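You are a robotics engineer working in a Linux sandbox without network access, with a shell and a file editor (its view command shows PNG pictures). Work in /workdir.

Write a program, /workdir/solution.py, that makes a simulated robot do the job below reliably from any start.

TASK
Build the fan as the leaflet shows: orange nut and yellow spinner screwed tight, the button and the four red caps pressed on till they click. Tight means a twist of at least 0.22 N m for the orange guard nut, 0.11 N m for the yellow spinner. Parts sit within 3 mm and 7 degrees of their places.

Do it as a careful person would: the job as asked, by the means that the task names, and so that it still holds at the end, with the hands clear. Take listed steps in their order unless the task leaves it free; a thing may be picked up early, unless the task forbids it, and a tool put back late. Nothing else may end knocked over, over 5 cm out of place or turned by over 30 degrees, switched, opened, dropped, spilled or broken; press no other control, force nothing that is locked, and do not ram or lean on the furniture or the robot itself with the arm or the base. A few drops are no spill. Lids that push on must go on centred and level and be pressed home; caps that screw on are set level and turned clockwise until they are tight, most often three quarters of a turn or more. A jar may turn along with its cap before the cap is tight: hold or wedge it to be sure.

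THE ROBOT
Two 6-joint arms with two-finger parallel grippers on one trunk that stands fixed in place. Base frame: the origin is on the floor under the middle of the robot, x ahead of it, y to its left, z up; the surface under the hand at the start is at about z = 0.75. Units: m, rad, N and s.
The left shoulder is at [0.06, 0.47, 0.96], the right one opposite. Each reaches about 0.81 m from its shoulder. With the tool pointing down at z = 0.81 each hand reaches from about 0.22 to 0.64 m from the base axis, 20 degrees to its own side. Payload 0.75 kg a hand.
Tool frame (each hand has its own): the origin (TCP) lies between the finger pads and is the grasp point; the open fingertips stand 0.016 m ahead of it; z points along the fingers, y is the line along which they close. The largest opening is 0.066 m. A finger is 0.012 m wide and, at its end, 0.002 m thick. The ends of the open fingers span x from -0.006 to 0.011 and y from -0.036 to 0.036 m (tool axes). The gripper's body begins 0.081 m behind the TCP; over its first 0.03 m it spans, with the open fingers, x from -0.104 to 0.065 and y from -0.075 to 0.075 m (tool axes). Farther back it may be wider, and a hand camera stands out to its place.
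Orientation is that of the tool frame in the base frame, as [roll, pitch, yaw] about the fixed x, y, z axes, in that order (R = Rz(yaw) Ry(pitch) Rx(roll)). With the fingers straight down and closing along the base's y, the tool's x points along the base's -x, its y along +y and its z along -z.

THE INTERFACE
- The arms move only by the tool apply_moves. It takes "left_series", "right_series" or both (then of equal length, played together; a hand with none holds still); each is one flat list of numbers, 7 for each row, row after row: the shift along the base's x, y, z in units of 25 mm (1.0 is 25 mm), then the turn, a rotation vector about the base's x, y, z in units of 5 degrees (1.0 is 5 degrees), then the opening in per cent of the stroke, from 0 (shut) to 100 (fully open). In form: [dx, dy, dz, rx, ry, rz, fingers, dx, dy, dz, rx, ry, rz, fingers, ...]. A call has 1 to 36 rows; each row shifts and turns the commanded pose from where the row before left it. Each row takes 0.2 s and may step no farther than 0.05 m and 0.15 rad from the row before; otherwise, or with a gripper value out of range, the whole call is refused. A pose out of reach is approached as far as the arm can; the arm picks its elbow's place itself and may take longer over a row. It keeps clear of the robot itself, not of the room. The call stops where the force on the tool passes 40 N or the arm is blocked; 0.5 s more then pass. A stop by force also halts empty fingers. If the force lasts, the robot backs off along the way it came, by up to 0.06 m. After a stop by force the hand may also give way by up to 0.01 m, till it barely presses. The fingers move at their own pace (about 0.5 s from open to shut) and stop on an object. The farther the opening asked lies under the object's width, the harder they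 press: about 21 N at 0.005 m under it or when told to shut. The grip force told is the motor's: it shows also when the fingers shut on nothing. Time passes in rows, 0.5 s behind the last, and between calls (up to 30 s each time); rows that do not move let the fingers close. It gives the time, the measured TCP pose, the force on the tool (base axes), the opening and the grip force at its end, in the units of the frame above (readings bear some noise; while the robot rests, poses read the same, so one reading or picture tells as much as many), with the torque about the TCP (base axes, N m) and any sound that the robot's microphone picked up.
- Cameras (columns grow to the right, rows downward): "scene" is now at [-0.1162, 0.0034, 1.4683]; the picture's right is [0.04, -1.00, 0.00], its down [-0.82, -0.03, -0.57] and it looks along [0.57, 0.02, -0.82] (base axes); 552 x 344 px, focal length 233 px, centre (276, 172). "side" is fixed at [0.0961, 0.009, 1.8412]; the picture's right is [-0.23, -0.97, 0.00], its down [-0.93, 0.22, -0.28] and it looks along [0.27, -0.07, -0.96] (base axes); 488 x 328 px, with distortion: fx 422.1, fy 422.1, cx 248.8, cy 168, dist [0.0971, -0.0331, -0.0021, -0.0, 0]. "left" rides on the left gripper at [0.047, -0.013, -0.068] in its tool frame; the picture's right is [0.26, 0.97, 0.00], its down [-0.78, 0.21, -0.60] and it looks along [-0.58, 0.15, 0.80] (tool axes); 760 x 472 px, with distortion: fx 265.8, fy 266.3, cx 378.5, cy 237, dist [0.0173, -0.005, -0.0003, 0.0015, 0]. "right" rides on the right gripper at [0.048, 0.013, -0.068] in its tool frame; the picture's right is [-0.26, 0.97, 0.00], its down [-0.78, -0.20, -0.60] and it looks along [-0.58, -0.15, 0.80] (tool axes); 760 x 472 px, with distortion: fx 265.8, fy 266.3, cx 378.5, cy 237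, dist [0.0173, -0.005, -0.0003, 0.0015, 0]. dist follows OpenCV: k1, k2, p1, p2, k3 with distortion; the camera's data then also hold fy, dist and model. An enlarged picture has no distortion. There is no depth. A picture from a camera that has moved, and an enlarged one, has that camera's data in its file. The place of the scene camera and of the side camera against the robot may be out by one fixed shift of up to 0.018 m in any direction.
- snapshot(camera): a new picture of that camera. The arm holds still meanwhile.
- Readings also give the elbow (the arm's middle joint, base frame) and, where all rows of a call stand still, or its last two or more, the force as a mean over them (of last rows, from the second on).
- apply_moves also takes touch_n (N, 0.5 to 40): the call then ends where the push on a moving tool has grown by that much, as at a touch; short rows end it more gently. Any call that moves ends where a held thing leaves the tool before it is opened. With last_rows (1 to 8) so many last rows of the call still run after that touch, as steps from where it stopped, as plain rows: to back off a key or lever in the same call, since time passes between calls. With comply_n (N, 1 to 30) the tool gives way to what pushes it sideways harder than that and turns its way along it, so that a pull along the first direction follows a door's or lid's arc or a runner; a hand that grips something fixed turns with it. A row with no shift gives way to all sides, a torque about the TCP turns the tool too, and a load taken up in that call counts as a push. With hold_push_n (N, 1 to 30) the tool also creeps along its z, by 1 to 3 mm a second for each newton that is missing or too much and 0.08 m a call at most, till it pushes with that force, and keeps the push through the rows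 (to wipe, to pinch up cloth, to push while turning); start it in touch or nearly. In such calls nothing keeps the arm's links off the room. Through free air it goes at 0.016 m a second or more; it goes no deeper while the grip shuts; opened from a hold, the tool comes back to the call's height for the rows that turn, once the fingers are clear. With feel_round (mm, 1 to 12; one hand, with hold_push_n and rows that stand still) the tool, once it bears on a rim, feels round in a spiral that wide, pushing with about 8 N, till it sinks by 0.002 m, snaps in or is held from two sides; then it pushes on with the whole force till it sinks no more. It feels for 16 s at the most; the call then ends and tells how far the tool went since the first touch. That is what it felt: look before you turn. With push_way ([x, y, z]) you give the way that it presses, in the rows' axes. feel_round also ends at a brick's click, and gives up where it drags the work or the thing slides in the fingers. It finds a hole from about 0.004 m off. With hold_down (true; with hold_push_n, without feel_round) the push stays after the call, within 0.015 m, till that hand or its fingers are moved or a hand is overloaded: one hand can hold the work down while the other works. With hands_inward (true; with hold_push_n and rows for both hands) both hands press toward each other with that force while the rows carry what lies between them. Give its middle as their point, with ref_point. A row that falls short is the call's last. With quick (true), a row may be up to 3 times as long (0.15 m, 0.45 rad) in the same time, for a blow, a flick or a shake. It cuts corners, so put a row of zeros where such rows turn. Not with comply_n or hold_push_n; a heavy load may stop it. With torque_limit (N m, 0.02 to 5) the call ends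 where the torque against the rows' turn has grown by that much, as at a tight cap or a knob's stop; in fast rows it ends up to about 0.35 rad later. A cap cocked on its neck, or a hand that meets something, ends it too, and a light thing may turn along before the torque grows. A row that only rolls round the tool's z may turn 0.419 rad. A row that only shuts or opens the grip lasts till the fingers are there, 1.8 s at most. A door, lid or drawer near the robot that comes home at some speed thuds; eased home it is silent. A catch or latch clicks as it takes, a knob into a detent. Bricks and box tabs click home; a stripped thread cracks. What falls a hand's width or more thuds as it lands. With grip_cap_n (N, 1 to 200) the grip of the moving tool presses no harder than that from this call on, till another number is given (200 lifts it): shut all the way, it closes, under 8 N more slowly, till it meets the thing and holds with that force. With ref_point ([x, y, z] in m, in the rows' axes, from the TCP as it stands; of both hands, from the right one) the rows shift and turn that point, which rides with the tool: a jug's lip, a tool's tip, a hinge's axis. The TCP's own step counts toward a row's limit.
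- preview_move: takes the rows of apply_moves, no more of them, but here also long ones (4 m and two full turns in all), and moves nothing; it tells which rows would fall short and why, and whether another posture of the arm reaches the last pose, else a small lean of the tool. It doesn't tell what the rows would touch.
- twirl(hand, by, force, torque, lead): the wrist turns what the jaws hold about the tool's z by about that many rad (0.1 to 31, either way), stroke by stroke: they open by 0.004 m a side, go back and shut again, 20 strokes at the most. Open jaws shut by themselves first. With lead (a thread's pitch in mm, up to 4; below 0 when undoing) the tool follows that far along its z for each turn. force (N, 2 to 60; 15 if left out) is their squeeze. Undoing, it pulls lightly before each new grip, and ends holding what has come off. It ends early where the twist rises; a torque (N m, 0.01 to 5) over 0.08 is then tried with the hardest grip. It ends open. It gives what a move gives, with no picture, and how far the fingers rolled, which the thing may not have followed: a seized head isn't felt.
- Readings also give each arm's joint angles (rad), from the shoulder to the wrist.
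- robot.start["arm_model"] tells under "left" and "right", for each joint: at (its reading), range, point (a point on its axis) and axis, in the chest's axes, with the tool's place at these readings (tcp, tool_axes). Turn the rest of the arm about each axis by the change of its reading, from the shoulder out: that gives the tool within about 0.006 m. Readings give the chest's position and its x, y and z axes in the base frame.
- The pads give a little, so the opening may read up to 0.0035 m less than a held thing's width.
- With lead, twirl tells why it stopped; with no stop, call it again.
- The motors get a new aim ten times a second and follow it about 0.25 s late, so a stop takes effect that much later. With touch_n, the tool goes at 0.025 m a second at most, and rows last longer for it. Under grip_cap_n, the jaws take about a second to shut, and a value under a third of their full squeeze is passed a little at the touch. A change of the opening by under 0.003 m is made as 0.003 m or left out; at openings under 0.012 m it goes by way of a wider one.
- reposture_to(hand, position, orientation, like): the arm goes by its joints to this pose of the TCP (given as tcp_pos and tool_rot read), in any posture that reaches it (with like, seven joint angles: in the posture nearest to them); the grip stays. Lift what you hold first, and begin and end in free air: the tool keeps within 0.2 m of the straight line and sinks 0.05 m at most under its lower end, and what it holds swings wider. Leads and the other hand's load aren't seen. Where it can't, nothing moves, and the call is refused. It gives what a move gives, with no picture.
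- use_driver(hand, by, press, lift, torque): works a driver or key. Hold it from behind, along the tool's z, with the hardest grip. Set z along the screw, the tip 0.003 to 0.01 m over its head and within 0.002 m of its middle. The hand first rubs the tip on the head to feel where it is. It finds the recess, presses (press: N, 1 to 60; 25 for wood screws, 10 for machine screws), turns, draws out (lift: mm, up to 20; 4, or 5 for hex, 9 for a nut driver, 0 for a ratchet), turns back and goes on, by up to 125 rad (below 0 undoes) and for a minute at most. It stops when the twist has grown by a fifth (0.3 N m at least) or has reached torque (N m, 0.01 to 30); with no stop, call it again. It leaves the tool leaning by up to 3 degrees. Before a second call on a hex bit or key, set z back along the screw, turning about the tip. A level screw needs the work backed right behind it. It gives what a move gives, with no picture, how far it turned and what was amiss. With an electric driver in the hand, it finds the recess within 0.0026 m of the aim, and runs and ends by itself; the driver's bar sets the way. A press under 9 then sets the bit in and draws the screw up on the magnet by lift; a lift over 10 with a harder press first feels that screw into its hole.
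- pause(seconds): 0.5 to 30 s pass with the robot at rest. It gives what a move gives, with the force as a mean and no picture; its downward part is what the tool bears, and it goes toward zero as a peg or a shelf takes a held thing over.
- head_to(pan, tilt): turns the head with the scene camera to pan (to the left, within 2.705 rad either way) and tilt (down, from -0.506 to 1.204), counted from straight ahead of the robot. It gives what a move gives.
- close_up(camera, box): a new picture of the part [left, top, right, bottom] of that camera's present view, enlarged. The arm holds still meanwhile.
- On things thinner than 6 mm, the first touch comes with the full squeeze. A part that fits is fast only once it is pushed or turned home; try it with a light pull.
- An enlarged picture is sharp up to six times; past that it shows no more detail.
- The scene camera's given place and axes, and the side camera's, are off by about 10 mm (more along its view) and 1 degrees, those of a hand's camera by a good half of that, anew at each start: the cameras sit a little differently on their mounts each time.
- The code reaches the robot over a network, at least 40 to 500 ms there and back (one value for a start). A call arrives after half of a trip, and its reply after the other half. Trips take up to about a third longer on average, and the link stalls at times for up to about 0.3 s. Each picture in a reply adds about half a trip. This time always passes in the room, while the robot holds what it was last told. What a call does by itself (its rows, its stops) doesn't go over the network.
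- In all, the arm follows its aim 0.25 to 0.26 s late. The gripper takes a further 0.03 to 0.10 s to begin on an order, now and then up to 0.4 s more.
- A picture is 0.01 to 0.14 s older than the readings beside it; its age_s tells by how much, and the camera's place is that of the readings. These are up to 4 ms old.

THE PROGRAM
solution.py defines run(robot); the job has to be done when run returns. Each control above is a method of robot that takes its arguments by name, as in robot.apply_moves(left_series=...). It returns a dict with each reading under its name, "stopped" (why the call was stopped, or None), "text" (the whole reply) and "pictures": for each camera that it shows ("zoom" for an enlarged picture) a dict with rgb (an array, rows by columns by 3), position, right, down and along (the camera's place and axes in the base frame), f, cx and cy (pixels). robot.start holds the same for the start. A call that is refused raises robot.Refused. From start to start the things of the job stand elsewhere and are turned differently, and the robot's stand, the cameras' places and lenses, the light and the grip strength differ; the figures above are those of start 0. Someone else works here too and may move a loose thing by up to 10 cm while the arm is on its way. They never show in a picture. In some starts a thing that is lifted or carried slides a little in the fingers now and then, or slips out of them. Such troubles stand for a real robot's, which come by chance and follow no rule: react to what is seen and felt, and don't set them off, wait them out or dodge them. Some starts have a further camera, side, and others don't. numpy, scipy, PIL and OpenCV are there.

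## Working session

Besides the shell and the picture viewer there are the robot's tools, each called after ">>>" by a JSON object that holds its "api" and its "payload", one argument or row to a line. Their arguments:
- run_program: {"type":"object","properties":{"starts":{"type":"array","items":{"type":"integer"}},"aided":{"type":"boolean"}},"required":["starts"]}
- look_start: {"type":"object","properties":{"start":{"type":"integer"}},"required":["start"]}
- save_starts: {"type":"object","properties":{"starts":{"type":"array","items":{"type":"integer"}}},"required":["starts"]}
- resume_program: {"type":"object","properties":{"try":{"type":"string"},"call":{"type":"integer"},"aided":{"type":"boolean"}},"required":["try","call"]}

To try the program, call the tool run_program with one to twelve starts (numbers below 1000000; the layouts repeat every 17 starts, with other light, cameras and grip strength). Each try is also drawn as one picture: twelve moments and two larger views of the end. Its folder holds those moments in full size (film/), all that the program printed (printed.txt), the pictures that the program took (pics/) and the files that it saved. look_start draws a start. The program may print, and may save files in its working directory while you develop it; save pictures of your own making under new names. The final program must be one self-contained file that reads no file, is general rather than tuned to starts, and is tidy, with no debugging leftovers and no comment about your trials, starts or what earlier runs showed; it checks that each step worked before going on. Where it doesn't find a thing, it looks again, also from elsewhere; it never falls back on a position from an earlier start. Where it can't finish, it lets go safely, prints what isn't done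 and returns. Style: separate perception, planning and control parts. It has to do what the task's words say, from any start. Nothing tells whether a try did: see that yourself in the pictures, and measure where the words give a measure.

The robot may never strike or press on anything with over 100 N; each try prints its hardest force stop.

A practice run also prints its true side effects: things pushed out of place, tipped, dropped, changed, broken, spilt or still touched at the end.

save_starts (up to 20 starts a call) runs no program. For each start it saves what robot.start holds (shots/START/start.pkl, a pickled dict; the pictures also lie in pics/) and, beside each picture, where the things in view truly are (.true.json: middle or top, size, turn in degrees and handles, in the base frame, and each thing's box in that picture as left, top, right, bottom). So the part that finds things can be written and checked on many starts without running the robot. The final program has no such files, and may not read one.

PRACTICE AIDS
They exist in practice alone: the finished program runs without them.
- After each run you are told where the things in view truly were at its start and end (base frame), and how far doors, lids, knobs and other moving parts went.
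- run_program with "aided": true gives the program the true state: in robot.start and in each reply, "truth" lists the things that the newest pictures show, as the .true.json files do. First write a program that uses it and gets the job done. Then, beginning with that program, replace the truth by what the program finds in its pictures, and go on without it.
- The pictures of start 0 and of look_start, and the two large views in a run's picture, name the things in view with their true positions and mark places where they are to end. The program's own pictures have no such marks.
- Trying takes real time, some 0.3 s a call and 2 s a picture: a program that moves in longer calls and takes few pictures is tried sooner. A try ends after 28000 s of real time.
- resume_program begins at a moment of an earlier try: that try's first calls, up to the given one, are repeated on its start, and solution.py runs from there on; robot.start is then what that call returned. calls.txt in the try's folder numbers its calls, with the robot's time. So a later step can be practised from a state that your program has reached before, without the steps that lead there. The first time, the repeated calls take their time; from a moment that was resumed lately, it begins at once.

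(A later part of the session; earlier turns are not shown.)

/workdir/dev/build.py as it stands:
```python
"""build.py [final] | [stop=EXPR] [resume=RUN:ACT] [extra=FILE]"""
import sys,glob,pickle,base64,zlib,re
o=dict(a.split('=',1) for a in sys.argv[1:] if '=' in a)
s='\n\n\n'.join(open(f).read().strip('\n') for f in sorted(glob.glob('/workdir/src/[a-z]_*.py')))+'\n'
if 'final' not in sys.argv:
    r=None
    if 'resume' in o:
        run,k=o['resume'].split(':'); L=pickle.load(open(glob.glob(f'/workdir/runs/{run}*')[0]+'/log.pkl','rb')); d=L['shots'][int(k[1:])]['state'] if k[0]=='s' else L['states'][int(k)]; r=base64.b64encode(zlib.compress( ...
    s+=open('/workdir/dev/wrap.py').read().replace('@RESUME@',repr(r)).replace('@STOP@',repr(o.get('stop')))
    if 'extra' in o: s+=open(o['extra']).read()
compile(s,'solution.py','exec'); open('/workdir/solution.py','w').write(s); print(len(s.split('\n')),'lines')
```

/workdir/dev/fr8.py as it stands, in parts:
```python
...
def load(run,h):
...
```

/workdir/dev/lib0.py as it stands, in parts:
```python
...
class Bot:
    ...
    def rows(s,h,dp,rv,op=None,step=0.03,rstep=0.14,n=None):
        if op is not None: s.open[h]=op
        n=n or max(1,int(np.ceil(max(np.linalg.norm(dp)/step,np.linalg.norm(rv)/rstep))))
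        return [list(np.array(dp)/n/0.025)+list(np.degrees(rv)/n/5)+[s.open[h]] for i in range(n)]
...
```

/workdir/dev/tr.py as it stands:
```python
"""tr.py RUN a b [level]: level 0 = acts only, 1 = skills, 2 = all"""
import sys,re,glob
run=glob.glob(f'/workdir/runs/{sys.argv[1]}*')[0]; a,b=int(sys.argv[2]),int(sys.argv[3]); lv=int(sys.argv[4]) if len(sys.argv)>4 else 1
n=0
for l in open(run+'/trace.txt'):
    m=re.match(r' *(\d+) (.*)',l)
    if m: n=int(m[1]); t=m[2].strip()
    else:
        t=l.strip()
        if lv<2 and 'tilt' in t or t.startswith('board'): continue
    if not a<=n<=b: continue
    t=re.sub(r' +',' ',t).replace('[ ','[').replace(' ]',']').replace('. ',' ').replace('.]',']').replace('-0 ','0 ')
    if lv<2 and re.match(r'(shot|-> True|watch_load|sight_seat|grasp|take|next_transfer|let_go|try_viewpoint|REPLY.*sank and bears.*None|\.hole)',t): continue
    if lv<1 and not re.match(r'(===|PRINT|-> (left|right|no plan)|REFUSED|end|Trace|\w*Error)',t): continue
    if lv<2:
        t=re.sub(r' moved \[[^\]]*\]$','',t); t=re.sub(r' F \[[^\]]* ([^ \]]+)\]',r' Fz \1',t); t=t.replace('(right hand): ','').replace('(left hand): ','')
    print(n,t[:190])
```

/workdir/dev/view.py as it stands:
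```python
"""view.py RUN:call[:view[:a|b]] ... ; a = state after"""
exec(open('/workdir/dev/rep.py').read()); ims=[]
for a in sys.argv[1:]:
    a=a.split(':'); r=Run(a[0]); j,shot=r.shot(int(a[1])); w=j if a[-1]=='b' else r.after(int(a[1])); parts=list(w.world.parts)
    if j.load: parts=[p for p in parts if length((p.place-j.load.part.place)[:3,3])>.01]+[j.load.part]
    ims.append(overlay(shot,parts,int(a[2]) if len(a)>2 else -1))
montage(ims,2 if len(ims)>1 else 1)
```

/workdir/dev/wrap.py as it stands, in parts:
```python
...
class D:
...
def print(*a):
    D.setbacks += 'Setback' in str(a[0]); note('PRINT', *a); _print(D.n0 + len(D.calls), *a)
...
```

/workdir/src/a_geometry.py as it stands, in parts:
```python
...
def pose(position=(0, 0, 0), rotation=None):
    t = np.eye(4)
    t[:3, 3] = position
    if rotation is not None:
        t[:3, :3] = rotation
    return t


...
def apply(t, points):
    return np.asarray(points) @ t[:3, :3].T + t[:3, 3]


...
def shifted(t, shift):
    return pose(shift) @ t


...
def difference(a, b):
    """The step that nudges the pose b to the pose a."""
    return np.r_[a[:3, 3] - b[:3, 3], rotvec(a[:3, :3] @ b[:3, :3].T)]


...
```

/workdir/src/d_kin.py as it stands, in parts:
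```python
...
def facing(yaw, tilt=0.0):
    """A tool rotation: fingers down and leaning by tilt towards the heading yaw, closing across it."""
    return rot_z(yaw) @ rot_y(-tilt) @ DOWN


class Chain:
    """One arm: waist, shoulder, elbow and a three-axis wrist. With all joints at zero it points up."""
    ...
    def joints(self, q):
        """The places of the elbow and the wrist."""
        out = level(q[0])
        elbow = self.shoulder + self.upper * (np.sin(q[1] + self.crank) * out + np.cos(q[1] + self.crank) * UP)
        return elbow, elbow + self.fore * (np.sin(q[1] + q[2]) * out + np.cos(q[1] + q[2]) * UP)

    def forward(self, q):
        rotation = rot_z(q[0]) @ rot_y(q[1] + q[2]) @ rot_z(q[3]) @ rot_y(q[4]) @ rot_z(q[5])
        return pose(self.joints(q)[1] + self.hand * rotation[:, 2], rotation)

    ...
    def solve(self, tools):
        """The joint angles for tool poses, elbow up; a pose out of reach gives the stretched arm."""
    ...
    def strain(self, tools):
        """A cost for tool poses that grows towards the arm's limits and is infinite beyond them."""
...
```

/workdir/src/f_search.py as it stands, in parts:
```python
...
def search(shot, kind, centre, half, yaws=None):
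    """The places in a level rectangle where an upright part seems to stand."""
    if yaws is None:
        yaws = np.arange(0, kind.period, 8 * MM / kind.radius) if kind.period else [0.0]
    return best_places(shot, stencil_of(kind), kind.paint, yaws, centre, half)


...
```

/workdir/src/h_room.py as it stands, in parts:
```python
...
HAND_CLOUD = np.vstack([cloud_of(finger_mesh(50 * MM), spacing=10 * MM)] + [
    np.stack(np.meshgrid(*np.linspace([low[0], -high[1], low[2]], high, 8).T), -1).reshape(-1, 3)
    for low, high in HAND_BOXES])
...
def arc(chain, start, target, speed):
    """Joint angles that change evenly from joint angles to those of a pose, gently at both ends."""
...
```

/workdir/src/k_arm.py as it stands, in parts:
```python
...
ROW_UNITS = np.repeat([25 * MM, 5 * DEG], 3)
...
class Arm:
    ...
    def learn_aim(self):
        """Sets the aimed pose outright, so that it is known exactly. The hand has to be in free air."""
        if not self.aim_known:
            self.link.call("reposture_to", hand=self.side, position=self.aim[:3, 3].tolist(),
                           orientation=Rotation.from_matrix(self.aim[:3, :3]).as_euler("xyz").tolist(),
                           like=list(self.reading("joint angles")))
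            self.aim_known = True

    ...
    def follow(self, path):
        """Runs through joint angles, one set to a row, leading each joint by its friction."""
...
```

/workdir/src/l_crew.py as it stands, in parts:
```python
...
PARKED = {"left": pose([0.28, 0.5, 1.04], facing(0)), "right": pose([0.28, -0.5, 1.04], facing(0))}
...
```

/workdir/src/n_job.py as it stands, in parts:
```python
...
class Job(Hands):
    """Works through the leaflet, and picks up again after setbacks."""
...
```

View /workdir/tmp/m.png

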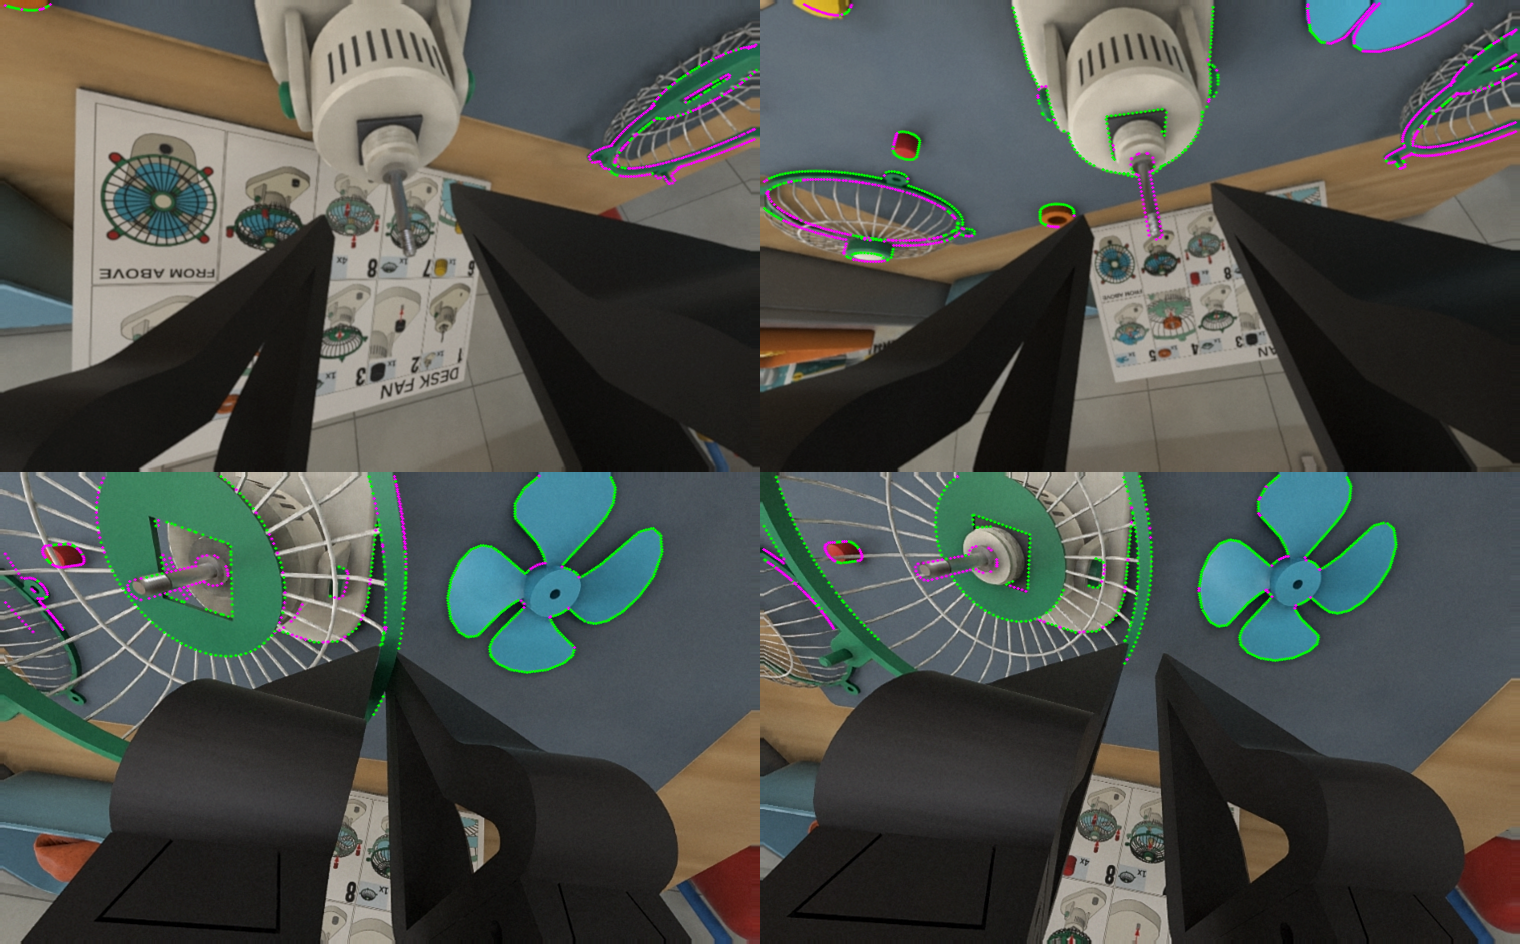

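```bash
cd /workdir; python dev/tr.py 051_start2 220 296 | grep -v '\.s '; python dev/tr.py 051_start5 190 268 | grep -v '\.s '
```

```text
220  0.58/335 nut [390.6 527.9 756.6] tilt 0.6 yaw -61.4 err [-4.4 1.9 -0.4] tilt 0
220 === act 5 cpu 70 wall 276
220 -> left foot [530.6 159.9 758.9] tilt 0.2 yaw -179.9 err [-4.6 -1.4 1.9] tilt 0 tilt 22 cost 0.7 to [403 -61.4 757]
220 drag left foot [530.6 159.9 758.9] tilt 0.2 yaw -179.9 err [-4.6 -1.4 1.9] tilt 0 tilt 22 cost 0.7 to [403 -61.4 757]
224  0.75/159 foot [530.1 160.9 757.9] tilt 0.3 yaw 179.9 err [-4.9 -0.2 1.1] tilt 0
230 creep left 0.1 miss [1.3 -1.2 0.5] turn [0.3 -0.2 -0.3] Fz 2.2
231 shut 26.4
262  0.71/146 foot [402.9 -60.9 758] tilt 0.3 yaw 158.3 err [-4.7 -0.9 1.8] tilt 1
262 === act 6 cpu 72 wall 307
262 plan_station
262 -> [402.9 -60.9 758] (16s)
262 -> left rear guard [545.6 460.9 756.3] tilt 0.2 yaw 90.0 err [-4.3 1 -1.3] tilt 0 tilt 8 cost 0.3 step 1 (17s)
264  0.89/304 rear guard [545.5 460.8 756.1] tilt 0.2 yaw 90.0 err [-4.4 0.8 -1.5] tilt 0
264  0.89/304 rear guard [545.5 460.8 756.1] tilt 0.2 yaw 90.0 err [-4.4 0.8 -1.5] tilt 0
270 creep left 0.3 miss [0.7 0.1 -0.2] turn [0.3 -0.2 -0.1] Fz 2.5
271 shut 3.6
274  0.83/176 rear guard [546.7 457.1 789.3] tilt 5.8 yaw 86.6 err [-4.2 1.7 -1.5] tilt 6
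274  0.86/181 rear guard [546.7 456.9 789.4] tilt 5.9 yaw 86.6 err [-4.3 1.5 -1.3] tilt 6
274 -> held [4 81 56] [-8 5.3 -56.5] o 3.2
274 bring_home rear guard
276  0.87/169 rear guard [400.7 -60 946.7] tilt 0.5 yaw -21.7 err [-4.1 0.9 0.1] tilt 0
276 -> held [4.3 80.1 56.1] [-8.1 6 -56.4] o 3.2
276  0.52/81 foot [403.6 -62 756.6] tilt 0.3 yaw 157.2 err [-3.9 -1.5 0.5] tilt 1
277 insert rear guard [0 0 0]
282 creep left -4.0 miss [1.9 -0.7 4] turn [-0.2 -0.5 0.2] Fz 1.3
283  0.85/167 rear guard [401.1 -60.9 877.4] tilt 0.2 yaw -23.0 err [-3.8 1.1 0.8] tilt 0
283 -> held [4.4 79.8 56.1] [-8.2 6.1 -56.4] o 3.2
283  0.39/66 foot [404.2 -60.9 757.2] tilt 0.6 yaw 158.1 err [-3.8 -1.2 0.9] tilt 1
283  0.07/11 foot [379.3 -66.9 755.6] tilt 0.0 yaw 141.3 err [-23.6 0.4 -0.4] tilt 1
283  0.21/28 foot [302.6 -36.9 759.3] tilt 0.3 yaw -167.9 err [-105.7 6 3.4] tilt 1
283 PRINT Setback: the fan is not where it was.
283 recover
285 === act 7 cpu 90 wall 347
285 put_back
285 set_down [545.5 460.8 756.1] [-83 20.4 47.3]
289 PRINT Setback: the left hand finds no free way.
289 recover
289 === act 8 cpu 90 wall 349
289 survey
294  0.95/668 propeller [415.2 315.4 757.3] tilt 0.1 yaw -2.0 err [-4.8 0.4 0.3] tilt 0
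294  0.41/267 front guard [568.5 -183.5 757.3] tilt 0.0 yaw 72.0 err [-4.5 -0.5 0.3] tilt 0
294  1.00/43 cap [345.2 -253.3 755.9] tilt 1.3 yaw -0.0 err [-9 1.8 5.9] tilt 0
294  1.00/41 cap [429.2 -240.2 749.5] tilt 0.7 yaw 0.1 err [1.1 -3.2 -7.5] tilt 0
294  1.00/42 cap [370.1 -196.9 757.1] tilt 0.8 yaw 0.3 err [-5 -0.9 0.1] tilt 0
294  0.99/68 cap [550.8 305.1 755.6] tilt 0.8 yaw 45.2 err [-3.3 1 -1.4] tilt 0
294  0.96/79 spinner [609.8 265 755.8] tilt 0.8 yaw 31.4 err [-3 0 -1.7] tilt 0
294  0.74/98 nut [391.6 528.3 754.8] tilt 1.5 yaw -58.9 err [-3.3 2.4 -2.2] tilt 0
294  0.47/265 foot [401 -61.3 760.2] tilt 0.1 yaw 158.5 err [-6.2 -1.6 4.3] tilt 1
294  0.12/73 rear guard [467.1 -72.8 757] tilt 0.1 yaw 65.7 err [60.1 -11.8 -94.6] tilt 1
294  0.22/150 rear guard [479.9 -58.7 757.3] tilt 0.1 yaw 67.1 err [72.8 2.3 -94.3] tilt 1
294  0.25/176 rear guard [500.5 -67.5 757.3] tilt 0.1 yaw 69.2 err [93.4 -6.4 -94.3] tilt 1
294  0.42/253 front guard [568.7 -183.5 757.2] tilt 0.1 yaw 72.1 err [-4.4 -0.5 0.2] tilt 0
294 -> None
294 -> right rear guard [500.5 -67.5 757.3] tilt 0.1 yaw 69.2 err [93.4 -6.4 -94.3] tilt 1 tilt -8 cost 0.1 step 1
296  0.01/3 rear guard [500.3 -67 757] tilt 0.8 yaw 69.1 err [93.3 -5.6 -94.6] tilt 1
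296 PRINT Setback: the rear guard is not where it was.
296 recover
296 === act 9 cpu 93 wall 358
296 end cpu 93 wall 358
190  0.88/376 nut [589.3 -240.4 756.5] tilt 0.3 yaw -74.3 err [2.3 -6.3 -0.5] tilt 0
190 === act 5 cpu 177 wall 355
190 -> left foot [564.6 40.3 757.6] tilt 0.3 yaw -178.9 err [4.3 -6.6 0.7] tilt 0 tilt 38 cost 2.7 to [463 -106 757]
190 drag left foot [564.6 40.3 757.6] tilt 0.3 yaw -178.9 err [4.3 -6.6 0.7] tilt 0 tilt 38 cost 2.7 to [463 -106 757]
194  0.71/155 foot [564.8 40.3 757] tilt 0.2 yaw -178.7 err [4.3 -6.6 -0] tilt 0
200 creep left 0.2 miss [-0.1 0.3 -0.5] turn [0 -0.1 -0.1] Fz 0.3
201 shut 26.5
226  0.73/160 foot [463.1 -102 755.7] tilt 1.1 yaw -157.9 err [3.8 -4.8 -1.9] tilt 1
226 === act 6 cpu 179 wall 383
226 plan_station
226 -> [463.1 -102 755.7] (134s)
226 -> left rear guard [608 355.4 756.9] tilt 0.0 yaw -0.5 err [8 -4.6 -0.7] tilt 0 tilt 33 cost 2.2 step 1 (136s)
228  0.76/296 rear guard [607.4 355.2 757.3] tilt 0.1 yaw -0.5 err [7.3 -4.7 -0.3] tilt 0
228  0.76/296 rear guard [607.4 355.2 757.3] tilt 0.1 yaw -0.5 err [7.3 -4.7 -0.3] tilt 0
234 creep left 0.6 miss [-0.3 0 -0.7] turn [0.3 -0.1 -0.2] Fz 3.3
235 shut 3.7
238  0.65/151 rear guard [600.1 351.1 792.5] tilt 5.0 yaw -3.7 err [7.5 -4.3 -0.2] tilt 5
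238  0.65/152 rear guard [600.1 351.1 792.5] tilt 5.1 yaw -3.7 err [7.5 -4.3 -0.2] tilt 5
238 -> held [23.3 81 52.7] [-31.2 4.7 -47.8] o 3.2
238 bring_home rear guard
240  0.80/186 rear guard [459 -106.3 943.1] tilt 0.6 yaw 21.2 err [3.1 -3.6 -1.5] tilt 1
240  0.81/186 rear guard [459 -106.3 943.1] tilt 0.6 yaw 21.2 err [3.1 -3.5 -1.5] tilt 1
240 -> held [23.7 80.6 54.1] [-31 5.8 -47.8] o 3.4
240  0.68/117 foot [462.4 -102.7 756.1] tilt 0.7 yaw -158.3 err [3.4 -5 -1.2] tilt 1
241 insert rear guard [0 0 0]
247 creep left -0.3 miss [0.2 0.1 0.3] turn [-0.1 0 -0] Fz 3.2
248  0.74/170 rear guard [460.6 -103.6 880.1] tilt 0.6 yaw 21.5 err [3.3 -2.8 -1.5] tilt 1
248  0.70/161 rear guard [460.6 -103.6 880.1] tilt 0.6 yaw 21.5 err [3.3 -2.7 -1.5] tilt 1
248 -> held [23.4 80.5 54.3] [-31 5.8 -47.9] o 3.4
248  0.42/45 foot [463.8 -102.2 755.5] tilt 1.1 yaw -157.8 err [4.3 -5 -2.1] tilt 1
250 creep left 0.4 miss [0.7 0.2 -0.4] turn [0.2 -0.3 0.5] Fz 2.3
259 creep left -0.6 miss [0.9 2 0.6] turn [0.5 0.1 0.3] Fz 4.9
259 -> -0.0026
263 -> False
263 height_on_seat left rear guard
264  0.36/62 foot [463.8 -102 754.8] tilt 0.8 yaw -157.2 err [5.3 -5.3 -2.5] tilt 1
264  0.10/18 foot [447.5 -127.7 753.1] tilt 0.1 yaw -160.2 err [-11 -28.5 -3.9] tilt 1
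264  0.02/3 foot [343.1 -176.9 753.7] tilt 0.0 yaw -165.7 err [-116.3 -75.1 -3.3] tilt 1
264 PRINT Setback: the fan is not where it was.
264 recover
264 === act 7 cpu 316 wall 555
264 survey
```

```bash
cd /workdir; python dev/view.py 051_start2:262:0 051_start2:276:0 051_start5:226:0 051_start5:240:0
```

```text
(no output)
```

View /workdir/tmp/m.png

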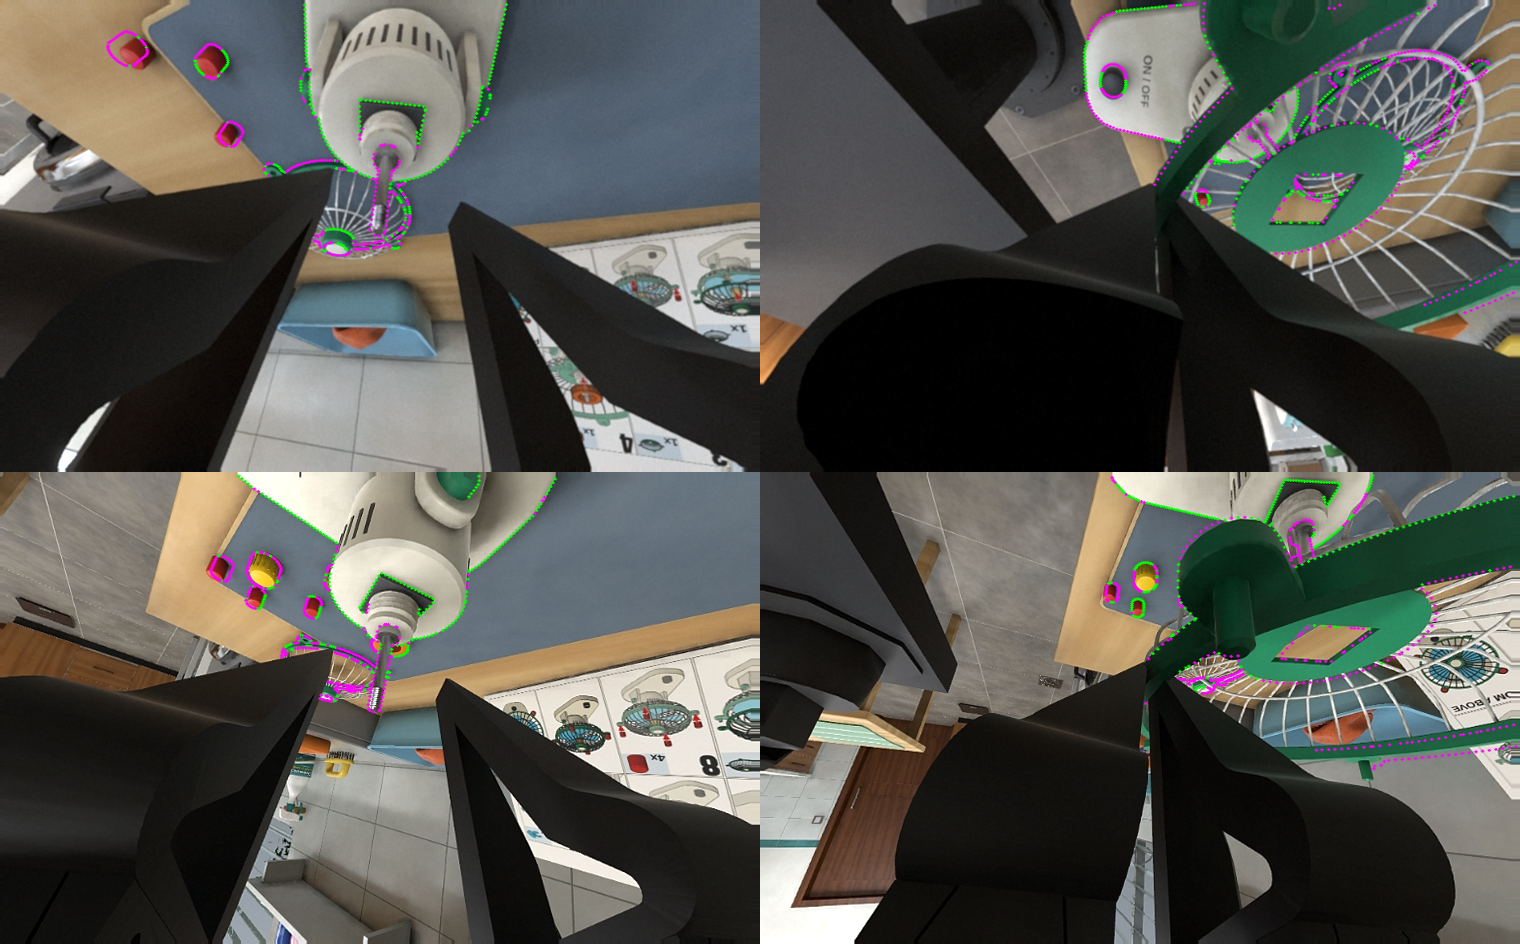

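```bash
cd /workdir; python dev/view.py 051_start0:103 051_start0:113 051_start0:190 051_start0:223
```

```text
(no output)
```

View /workdir/tmp/m.png

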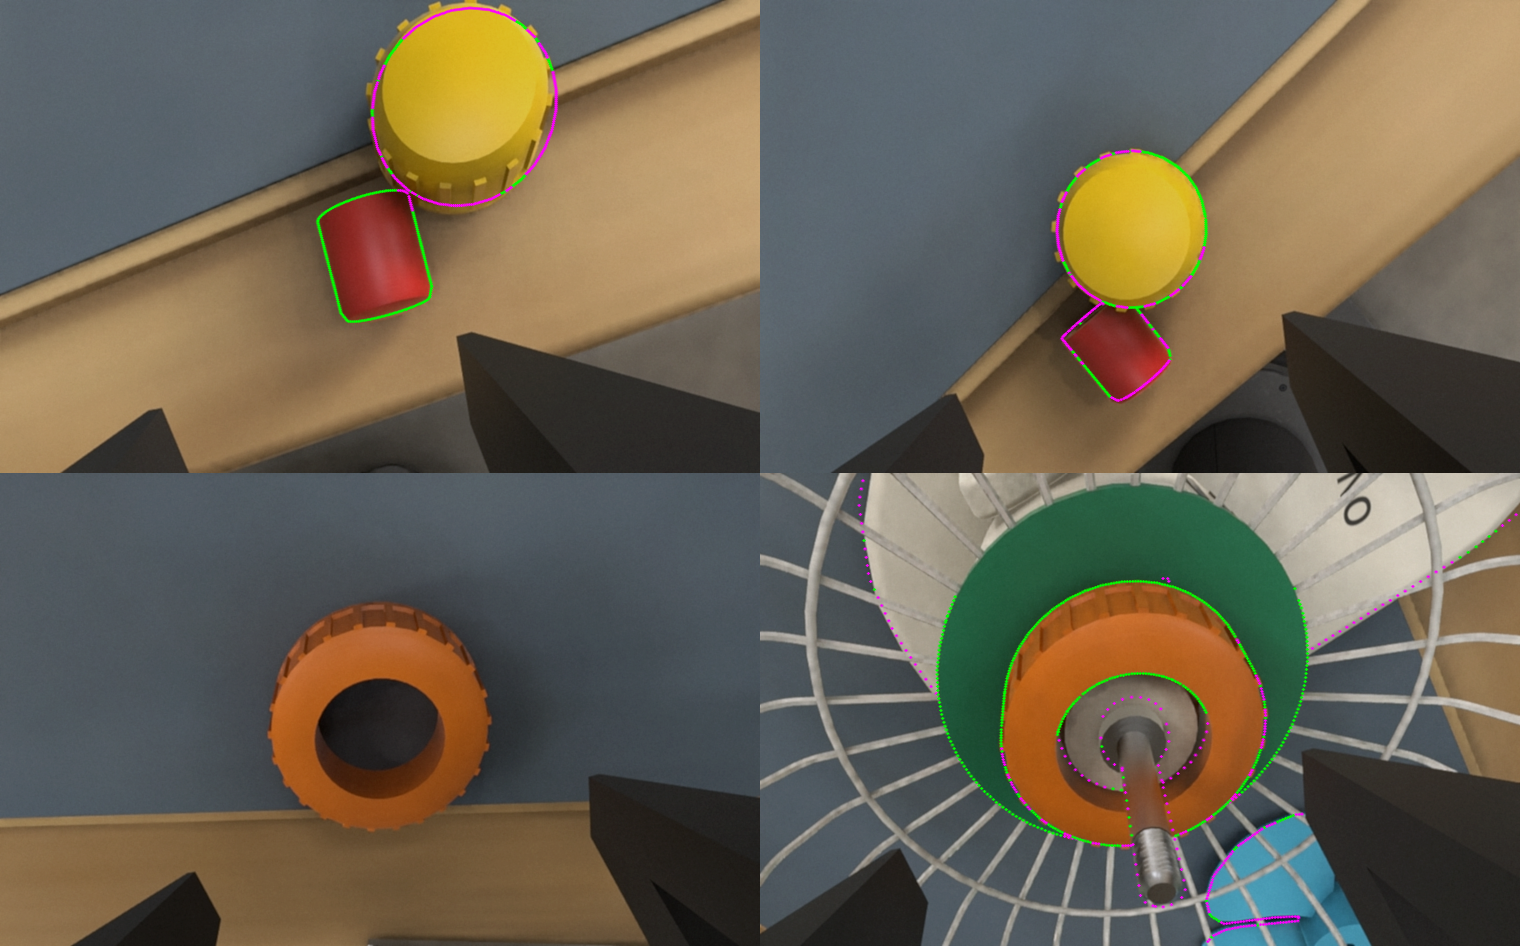

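```bash
cd /workdir; cat > dev/x_body.py <<'E'

def _begin(s):
    for arm in s.arms.values():
        arm.learn_aim(); arm.follow(arc(arm.chain, arm.angles, PARKED[arm.side], 1.0))
    rng=np.random.default_rng(1); out=[]
    for side,sg in (('right',1),('left',-1)):
        arm=s.arms[side]; c=arm.chain
        arm.follow(arc(c,arm.angles,pose([.4,-.2*sg,.95],facing(0)),1.0)); arm.learn_aim()
        n=0
        while n<130:
            T=pose([.40,sg*rng.uniform(-.35,.2),rng.choice([.765,.77,.79,.87,.92,1.0])],facing(rng.uniform(-np.pi,np.pi),rng.uniform(-.8,.8)))
            P=[shifted(T,[-.008*k,0,0]) for k in range(30)]
            if not np.isfinite(c.strain(T)): continue
            q0,q1=c.solve(arm.aim),c.solve(T); pre=[c.forward(q0+(q1-q0)*k/6) for k in range(6)]
            steps=[difference(b,a) for a,b in zip(pre+P,(pre+P)[1:])]
            try: r=s.link.robot.preview_move(**{side+'_series':[float(x) for st in steps for x in (*(st/ROW_UNITS),50)]})
            except s.link.robot.Refused as e: r={'text':str(e)}
            out.append((side,P,r['text'])); n+=1
        arm.follow(arc(c,arm.angles,PARKED[side],1.0))
    pickle.dump((D.start,out),open('body.pkl','wb'))
    for o in out[:4]: print(o[2][:600])
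    raise Halt
Job.begin=_begin
E
python dev/build.py extra=dev/x_body.py
```

```text
2697 lines
```

>>> {"api": "run_program", "payload": {
  "starts": [0],
  "aided": true
}}

```text
start 0: the program ran to its end; ended at 96 s after 268 calls; force stops 0; side effects: none; picture: runs/052_start0/film.png
truly, at the start (base frame, m): fan foot with motor middle [0.523, -0.029, 0.835], turned -69.0 degrees; rear guard middle [0.5, 0.31, 0.785], turned -90.0 degrees; blue propeller middle [0.37, 0.165, 0.771], turned -90.0 degrees; front guard middle [0.471, -0.379, 0.785], turned -17.0 degrees; black push button middle [0.455, -0.199, 0.766], turned 150.0 degrees; orange guard nut middle [0.57, -0.19, 0.764], turned 85.0 degrees; yellow spinner middle [0.291, -0.168, 0.768], turned 87.0 degrees; red guard cap middle [0.275, -0.148, 0.758], turned 86.0 degrees; red guard cap middle [0.311, -0.371, 0.766], turned 111.0 degrees; red guard cap middle [0.39, -0.234, 0.766], turned 35.0 degrees; red guard cap middle [0.314, -0.29, 0.766], turned 68.0 degrees; fan parts board middle [0.445, 0.01, 0.754], turned -90.0 degrees; desk fan leaflet middle [0.766, 0.008, 0.883], turned -95.0 degrees
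truly, at the end (base frame, m): fan foot with motor middle [0.523, -0.029, 0.835], turned -69.0 degrees; rear guard middle [0.5, 0.31, 0.785], turned -90.0 degrees; blue propeller middle [0.37, 0.165, 0.771], turned -90.0 degrees; front guard middle [0.471, -0.379, 0.785], turned -17.0 degrees; black push button middle [0.455, -0.199, 0.766], turned 150.0 degrees; orange guard nut middle [0.57, -0.19, 0.764], turned 85.0 degrees; yellow spinner middle [0.291, -0.168, 0.768], turned 87.0 degrees; red guard cap middle [0.275, -0.148, 0.758], turned 86.0 degrees; red guard cap middle [0.311, -0.371, 0.766], turned 111.0 degrees; red guard cap middle [0.39, -0.234, 0.766], turned 35.0 degrees; red guard cap middle [0.314, -0.29, 0.766], turned 68.0 degrees; clothes peg jaw middle [0.5, -0.679, 0.86], turned to -0.0 degrees (shut 0.0, open 18.0); clothes peg middle [0.511, -0.679, 0.86], turned -89.0 degrees; clothes peg jaw middle [0.538, -0.679, 0.86], turned to -0.0 degrees (shut 0.0, open 18.0); clothes peg middle [0.549, -0.679, 0.86], turned -92.0 degrees; clothes peg jaw middle [0.583, -0.68, 0.86], turned to -0.0 degrees (shut 0.0, open 18.0)
truly, parts that move: clothes peg jaw turns from 0 (shut) to 18 (open) degrees: -0 at the start, -0 to -0 on the way, -0 at the end; clothes peg jaw turns from 0 (shut) to 18 (open) degrees: -0 at the start, -0 to -0 on the way, -0 at the end; clothes peg jaw turns from 0 (shut) to 18 (open) degrees: -0 at the start, -0 to -0 on the way, -0 at the end; clothes peg jaw turns from 0 (shut) to 18 (open) degrees: -0 at the start, -0 to -0 on the way, -0 at the end
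8 every row is in reach
8 every row is in reach
8 every row is in reach
8 right hand would fall short: row 17, 18, 19, 20, 21, 22, 23, 24, 25, 26, 27, 28, 29, 30, 31, 32, 33, 34, 35 (row 17: joint 6 at its end (1 is at the shoulder); short by 0.01 m and 0.017 rad; no clear posture reaches the last pose from here)
halted
calls 8 cpu 1 wall 39
```

```bash
cd /workdir; cat > dev/body.py <<'E'
exec(open('/workdir/dev/off.py').read()); import re,collections
st,out=pickle.load(open('runs/052_start0/body.pkl','rb')); ch={h:Chain(st,h) for h in ('left','right')}
why=collections.Counter(); rows=[]
for side,P,t in out:
    m=re.search(r'\(row (\d+): ([^;]*);(?: short by ([\d.]+) m)?',t)
    why[m[2] if m else t[:40]]+=1
    if m and 'body' in m[2] and int(m[1])>7:
        T=shifted(P[int(m[1])-6],[float(m[3]),0,0]); q=ch[side].solve(T); e,w=ch[side].joints(q); rows.append((side,T,e,w))
print(why)
for side,T,e,w in sorted(rows,key=lambda r:r[1][1,3])[::2]:
    box=apply(T,HAND_CLOUD); k=np.argmin(np.hypot(box[:,0],box[:,1]))
    print(side[0],'tcp',(T[:3,3]*1e3).round(),'wrist',(w*1e3).round(),'r %.0f'%(np.hypot(*w[:2])*1e3),'near',(box[k]*1e3).round(),'r %.0f'%(np.hypot(*box[k,:2])*1e3),'tool',(HAND_CLOUD[k]*1e3).round())
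print(ch['left'].hand)
E
python dev/body.py
```

```text
Counter({"the arm would meet the robot's body": 135, 'every row is in reach': 114, 'joint 6 at its end (1 is at the shoulder)': 11})
r tcp [ 272. -338.  790.] wrist [ 213. -224.  943.] r 309 near [ 109. -188.  876.] r 217 tool [-104.   75. -200.]
r tcp [ 237. -329.  790.] wrist [ 249. -360.  987.] r 438 near [ 136. -271.  887.] r 303 tool [-104.   75.  -81.]
r tcp [ 171. -325.  920.] wrist [ 128. -409. 1096.] r 428 near [ 113. -274. 1022.] r 296 tool [ 65. -75. -81.]
r tcp [ 210. -321.  870.] wrist [ 184. -427. 1037.] r 465 near [ 140. -294.  973.] r 325 tool [ 65. -75. -81.]
r tcp [ 268. -308.  765.] wrist [ 242. -415.  931.] r 481 near [ 197. -281.  868.] r 344 tool [ 65. -75. -81.]
r tcp [ 219. -299.  765.] wrist [ 280. -255.  950.] r 378 near [ 176. -235.  840.] r 293 tool [ 26.  77. -70.]
r tcp [ 250. -291.  765.] wrist [ 255. -241.  958.] r 350 near [ 189. -133.  932.] r 232 tool [-104.   75. -200.]
r tcp [ 244. -277.  770.] wrist [ 235. -266.  969.] r 355 near [ 186. -222.  965.] r 290 tool [  65.  -11. -200.]
r tcp [ 231. -274.  790.] wrist [ 221. -269.  989.] r 348 near [ 198. -173.  986.] r 262 tool [  65.   75. -200.]
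r tcp [ 237. -267.  790.] wrist [ 251. -222.  984.] r 336 near [ 199. -139.  969.] r 243 tool [  65.  -75. -200.]
r tcp [ 192. -262.  770.] wrist [ 307. -250.  933.] r 396 near [ 178. -188.  874.] r 259 tool [ 65.  75. -81.]
r tcp [ 222. -252.  765.] wrist [ 287. -186.  942.] r 342 near [ 174. -192.  839.] r 259 tool [ 26.  77. -70.]
r tcp [ 255. -239.  765.] wrist [ 253. -195.  960.] r 319 near [172. -98. 937.] r 198 tool [-104.   75. -200.]
r tcp [ 226. -235.  790.] wrist [ 165. -241.  980.] r 292 near [  58. -177.  948.] r 187 tool [-104.  -75. -200.]
r tcp [ 238. -232.  765.] wrist [ 275. -127.  931.] r 303 near [214. -75. 830.] r 227 tool [ -80.   75. -132.]
r tcp [ 324. -204.  765.] wrist [ 210. -126.  910.] r 245 near [142. -93. 838.] r 169 tool [-104.   11. -200.]
r tcp [ 284. -200.  765.] wrist [206. -81. 906.] r 221 near [118. -85. 860.] r 145 tool [  65.  -75. -200.]
r tcp [ 250. -193.  765.] wrist [ 250. -175.  964.] r 305 near [176. -70. 955.] r 190 tool [-104.   75. -200.]
r tcp [ 207. -192.  765.] wrist [ 252. -203.  959.] r 324 near [ 145. -100.  868.] r 176 tool [-104.  -75.  -81.]
r tcp [ 282. -186.  765.] wrist [ 220. -296.  920.] r 369 near [ 217. -150.  869.] r 263 tool [ 65. -75. -81.]
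r tcp [ 237. -175.  790.] wrist [ 240. -133.  985.] r 275 near [173. -26. 964.] r 175 tool [-104.   75. -200.]
r tcp [ 258. -165.  765.] wrist [ 249. -211.  959.] r 326 near [ 193. -107.  859.] r 221 tool [ 65. -75. -81.]
r tcp [ 240. -153.  770.] wrist [ 205. -174.  965.] r 269 near [  94. -154.  861.] r 180 tool [-104.  -75. -115.]
r tcp [ 260. -151.  770.] wrist [243. -84. 957.] r 257 near [156. -43. 935.] r 162 tool [  65.  -75. -200.]
r tcp [ 222. -147.  770.] wrist [ 258. -169.  965.] r 308 near [155. -95. 871.] r 181 tool [-104.  -11.  -81.]
l tcp [ 263. -147.  790.] wrist [237. -11. 934.] r 237 near [155.  21. 889.] r 156 tool [  65.  -75. -200.]
r tcp [ 240. -141.  765.] wrist [ 252. -123.  964.] r 281 near [ 166. -112.  837.] r 200 tool [ 26.  77. -70.]
r tcp [ 275. -126.  770.] wrist [ 165. -106.  935.] r 196 near [125. -22. 899.] r 127 tool [  65.   75. -200.]
r tcp [ 200. -110.  765.] wrist [ 227. -110.  963.] r 253 near [147. -35. 854.] r 151 tool [ 65.  75. -81.]
r tcp [233. -74. 770.] wrist [239. -69. 970.] r 249 near [107. -74. 855.] r 131 tool [-104.  -75.  -81.]
r tcp [245. -72. 790.] wrist [231.  -9. 979.] r 231 near [145.  33. 905.] r 148 tool [ -80.   75. -149.]
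l tcp [227. -47. 790.] wrist [281.  83. 931.] r 293 near [162.  -8. 893.] r 162 tool [ 65.  75. -81.]
r tcp [253. -41. 790.] wrist [185.  17. 968.] r 185 near [ 92.  -2. 939.] r 92 tool [  65.  -75. -200.]
l tcp [315. -26. 790.] wrist [230. -26. 971.] r 232 near [136.   6. 927.] r 136 tool [-104.  -32. -200.]
r tcp [235. -18. 790.] wrist [249.  -2. 989.] r 249 near [142. -14. 878.] r 142 tool [ 65.  75. -81.]
l tcp [236. -15. 790.] wrist [256.  28. 984.] r 257 near [150. -23. 884.] r 151 tool [ 65.  75. -81.]
l tcp [261.  -8. 765.] wrist [247. 132. 907.] r 280 near [181.  15. 833.] r 182 tool [ 26.  77. -70.]
l tcp [304.  21. 765.] wrist [252.  56. 955.] r 258 near [128.  47. 923.] r 136 tool [-104.   75. -200.]
l tcp [246.  30. 765.] wrist [226.  10. 963.] r 227 near [128.  19. 954.] r 129 tool [  65.   75. -200.]
l tcp [254.  45. 770.] wrist [249. -14. 961.] r 249 near [173.   6. 829.] r 174 tool [ 26.  77. -70.]
l tcp [333.  56. 765.] wrist [233.  91. 934.] r 250 near [125.  50. 880.] r 134 tool [-104.   75. -200.]
l tcp [205.  60. 770.] wrist [286.  95. 949.] r 301 near [156.  68. 848.] r 170 tool [ 72.  27. -52.]
l tcp [264.  68. 765.] wrist [220. 127. 951.] r 254 near [143. 106. 848.] r 178 tool [  65.  -75. -115.]
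l tcp [250.  73. 790.] wrist [219. -32. 957.] r 222 near [139. -40. 857.] r 145 tool [ -80.  -75. -132.]
r tcp [264.  84. 770.] wrist [246. -36. 929.] r 248 near [171. -27. 800.] r 173 tool [-80. -75. -98.]
l tcp [253.  87. 765.] wrist [255.   3. 946.] r 255 near [180.   1. 928.] r 180 tool [  -7.  -75. -183.]
l tcp [209.  92. 765.] wrist [264. 112. 956.] r 287 near [165.  58. 836.] r 174 tool [ 72. -16. -52.]
l tcp [328. 109. 770.] wrist [252.  86. 953.] r 266 near [164.  47. 912.] r 171 tool [-104.   11. -200.]
r tcp [266. 124. 765.] wrist [239.  21. 934.] r 240 near [153. -14. 899.] r 153 tool [  65.   75. -200.]
l tcp [279. 138. 770.] wrist [210.  35. 927.] r 213 near [119.  34. 887.] r 124 tool [  65.   75. -200.]
l tcp [280. 146. 790.] wrist [160. 201. 940.] r 257 near [ 84. 154. 897.] r 175 tool [  65.  -75. -200.]
l tcp [283. 147. 770.] wrist [148. 184. 912.] r 236 near [ 83. 125. 867.] r 150 tool [  65.  -75. -200.]
l tcp [242. 160. 770.] wrist [243. 163. 970.] r 292 near [143.  80. 853.] r 164 tool [-104.  -75.  -81.]
l tcp [224. 167. 765.] wrist [259. 192. 960.] r 323 near [179. 129. 831.] r 220 tool [ 72.  -5. -52.]
l tcp [204. 174. 790.] wrist [250. 163. 984.] r 298 near [143. 111. 884.] r 181 tool [ 65. -75. -81.]
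l tcp [243. 184. 765.] wrist [245. 180. 965.] r 304 near [190. 122. 834.] r 226 tool [-24. -77. -70.]
l tcp [215. 204. 770.] wrist [309. 101. 913.] r 325 near [178. 130. 838.] r 221 tool [ 26. -77. -70.]
l tcp [249. 212. 790.] wrist [260.  72. 932.] r 269 near [189.  16. 835.] r 189 tool [-104.  -75. -166.]
l tcp [247. 218. 770.] wrist [235. 240. 968.] r 336 near [215. 123. 877.] r 247 tool [-80. -75. -98.]
l tcp [216. 222. 790.] wrist [274. 181. 977.] r 328 near [147. 179. 889.] r 231 tool [ 65. -75. -81.]
l tcp [212. 233. 790.] wrist [245. 245. 987.] r 346 near [190. 146. 881.] r 239 tool [ 65. -75. -81.]
l tcp [230. 241. 770.] wrist [217. 236. 969.] r 321 near [152. 126. 962.] r 197 tool [-104.   75. -200.]
l tcp [232. 267. 770.] wrist [220. 260. 969.] r 341 near [200. 163. 965.] r 259 tool [  65.  -75. -200.]
l tcp [189. 280. 790.] wrist [280. 283. 968.] r 398 near [136. 204. 910.] r 245 tool [-104.   75.  -81.]
l tcp [199. 285. 770.] wrist [327. 334. 915.] r 468 near [207. 208. 900.] r 293 tool [-104.   75.  -81.]
l tcp [269. 316. 790.] wrist [228. 362. 980.] r 428 near [236. 239. 887.] r 336 tool [ 65.  75. -81.]
l tcp [240. 325. 770.] wrist [242. 343. 969.] r 420 near [155. 238. 860.] r 283 tool [-104.  -75.  -81.]
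l tcp [179. 348. 870.] wrist [ 233.  434. 1042.] r 493 near [192. 298. 951.] r 354 tool [ 72. -38. -52.]
0.19976108229582656
```

```bash
cd /workdir; cat >> dev/body.py <<'E'
from scipy.optimize import differential_evolution
free=[]; 
for side,P,t in out:
    m=re.search(r'\(row (\d+): ([^;]*);',t); n=30 if not m else int(m[1])-6
    free+=[(side,T) for T in P[:max(0,n)][::-1][:6:2]]
first=[(side,P[int(m[1])-6]) for side,P,t in out for m in [re.search(r'\(row (\d+): ([^;]*body[^;]*);',t)] if m and int(m[1])>7]
print(len(free),len(first))
F=np.array([T for _,T in free]); B=np.array([T for _,T in first])
for z in (.765,.77,.79,.87,.92,1.0):
    b=B[abs(B[:,2,3]-z)<1e-4]; f=F[abs(F[:,2,3]-z)<1e-4]; print(z,len(b),len(f)//3,'hit x',np.percentile(b[:,0,3],[0,50,100]) if len(b) else '')
def gap(T,p):
    # spheres along the tool axis against a low box and a column
    g=[]
    for d,r in ((0,p[0]),(.06,p[1]),(.12,p[2]),(.2,p[3])):
        c=T[:,:3,3]-d*T[:,:3,2]
        g.append(np.hypot(np.maximum(c[:,0]-p[4],0),np.maximum(c[:,2]-p[5],0))-r); g.append(np.hypot(c[:,0]-p[7],c[:,1])-p[6]-r)
    return np.min(g,0)
def loss(p): return np.mean(np.minimum(gap(F,p),0)**2)*3+np.mean((gap(B,p)+.004)**2)
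r=differential_evolution(loss,[(0,.1)]*4+[(0,.25),(.6,.95),(0,.2),(-.2,.1)],seed=1,maxiter=150,tol=1e-4); print(r.x,np.sqrt(r.fun)); print(np.percentile(gap(B,r.x),[0,10,50,90,100]),np.percentile(gap(F,r.x),[0,2,10,50]))
E
python dev/body.py | tail -10
```

```text
0.19976108229582656
780 135
0.765 46 48 hit x [0.184 0.24  0.328]
0.77 42 44 hit x [0.184 0.232 0.32 ]
0.79 44 44 hit x [0.184 0.228 0.328]
0.87 2 44 hit x [0.176 0.188 0.2  ]
0.92 1 39 hit x [0.168 0.168 0.168]
1.0 0 41 hit x 
[ 0.041  0.066  0.089  0.097  0.161  0.831  0.047 -0.142] 0.01675251259658815
[-0.053 -0.02   0.001  0.012  0.048] [-0.047 -0.016 -0.002  0.029]
```

```bash
cd /workdir; cat >> dev/body.py <<'E'
print('--- hand shape')
def pts(p):
    return [(np.array([[0,0,.016],[0,.035,.016],[0,-.035,.016]]),p[0]),(np.array([[0,.07,-.07],[0,-.07,-.07]]),p[1]),(np.array([[.06,0,-.07]]),p[2]),(np.array([[-.08,0,-.1]]),p[3]),(np.array([[0,0,-.2],[0,0,-.14]]),p[6])]
def gap(T,p):
    g=[]
    for P,r in pts(p):
        c=np.einsum('nij,kj->nki',T[:,:3,:3],P)+T[:,None,:3,3]
        g.append((np.hypot(np.maximum(c[...,0]-p[4],0),np.maximum(c[...,2]-p[5],0))-r).min(1))
    return np.min(g,0)
r=differential_evolution(loss,[(0,.1)]*4+[(0,.25),(.6,.95),(0,.12)],seed=1,maxiter=150,tol=1e-4); print(r.x,np.sqrt(r.fun)); print(np.percentile(gap(B,r.x),[0,10,50,90,100]),np.percentile(gap(F,r.x),[0,2,10,50]))
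for T,g,(side,_) in sorted(zip(B,gap(B,r.x),first),key=lambda a:-abs(a[1]))[:14]: print(side,T[:3,3],'z',T[:3,2].round(2),'x',T[:3,0].round(2),'%.3f'%g)
E
python dev/body.py | sed -n '/--- hand/,$p'; python - <<'E'
import cv2
a=cv2.imread('/workdir/start0/pics/000_side.png'); b=cv2.imread('/workdir/start0/pics/000_scene.png')
import numpy as np
h=max(a.shape[0],b.shape[0]); M=np.zeros((h,a.shape[1]+b.shape[1],3),np.uint8); M[:a.shape[0],:a.shape[1]]=a; M[:b.shape[0],a.shape[1]:]=b; cv2.imwrite('/workdir/tmp/m.png',M)
E
```

```text
--- hand shape
[0.04  0.038 0.036 0.057 0.151 0.813 0.066] 0.008886258766599162
[-0.021 -0.011 -0.003  0.006  0.053] [-0.019 -0.007  0.002  0.023]
right [ 0.168 -0.325  0.92 ] z [ 0.22  0.42 -0.88] x [0.4  0.78 0.47] 0.053
left [0.192 0.285 0.77 ] z [-0.64 -0.24 -0.73] x [ 0.68  0.26 -0.69] -0.021
right [ 0.184 -0.262  0.77 ] z [-0.57 -0.06 -0.82] x [-0.81 -0.08  0.58] -0.019
right [ 0.232 -0.153  0.77 ] z [ 0.18  0.11 -0.98] x [0.84 0.51 0.21] -0.019
right [ 0.2   -0.147  0.77 ] z [-0.45  0.3  -0.84] x [ 0.69 -0.47 -0.55] -0.017
right [ 0.184 -0.327  0.765] z [-0.38 -0.05 -0.92] x [-0.92 -0.11  0.39] -0.017
left [0.192 0.182 0.765] z [-0.64  0.13 -0.76] x [-0.74  0.16  0.66] -0.016
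left [0.208 0.204 0.77 ] z [-0.47  0.52 -0.71] x [-0.48  0.53  0.7 ] -0.016
left [0.2   0.134 0.765] z [-0.54 -0.29 -0.79] x [-0.69 -0.37  0.62] -0.016
left [0.184 0.28  0.79 ] z [-0.46 -0.01 -0.89] x [ 0.89  0.03 -0.46] -0.015
left [0.2   0.216 0.79 ] z [-0.48 -0.25 -0.84] x [ 0.74  0.39 -0.54] -0.015
right [ 0.192 -0.196  0.79 ] z [-0.67  0.08 -0.74] x [ 0.73 -0.09 -0.67] -0.013
right [ 0.232 -0.018  0.79 ] z [-0.07 -0.08 -0.99] x [-0.63 -0.77  0.11] 0.013
right [ 0.2   -0.247  0.79 ] z [-0.47 -0.22 -0.85] x [-0.77 -0.37  0.52] -0.013
```

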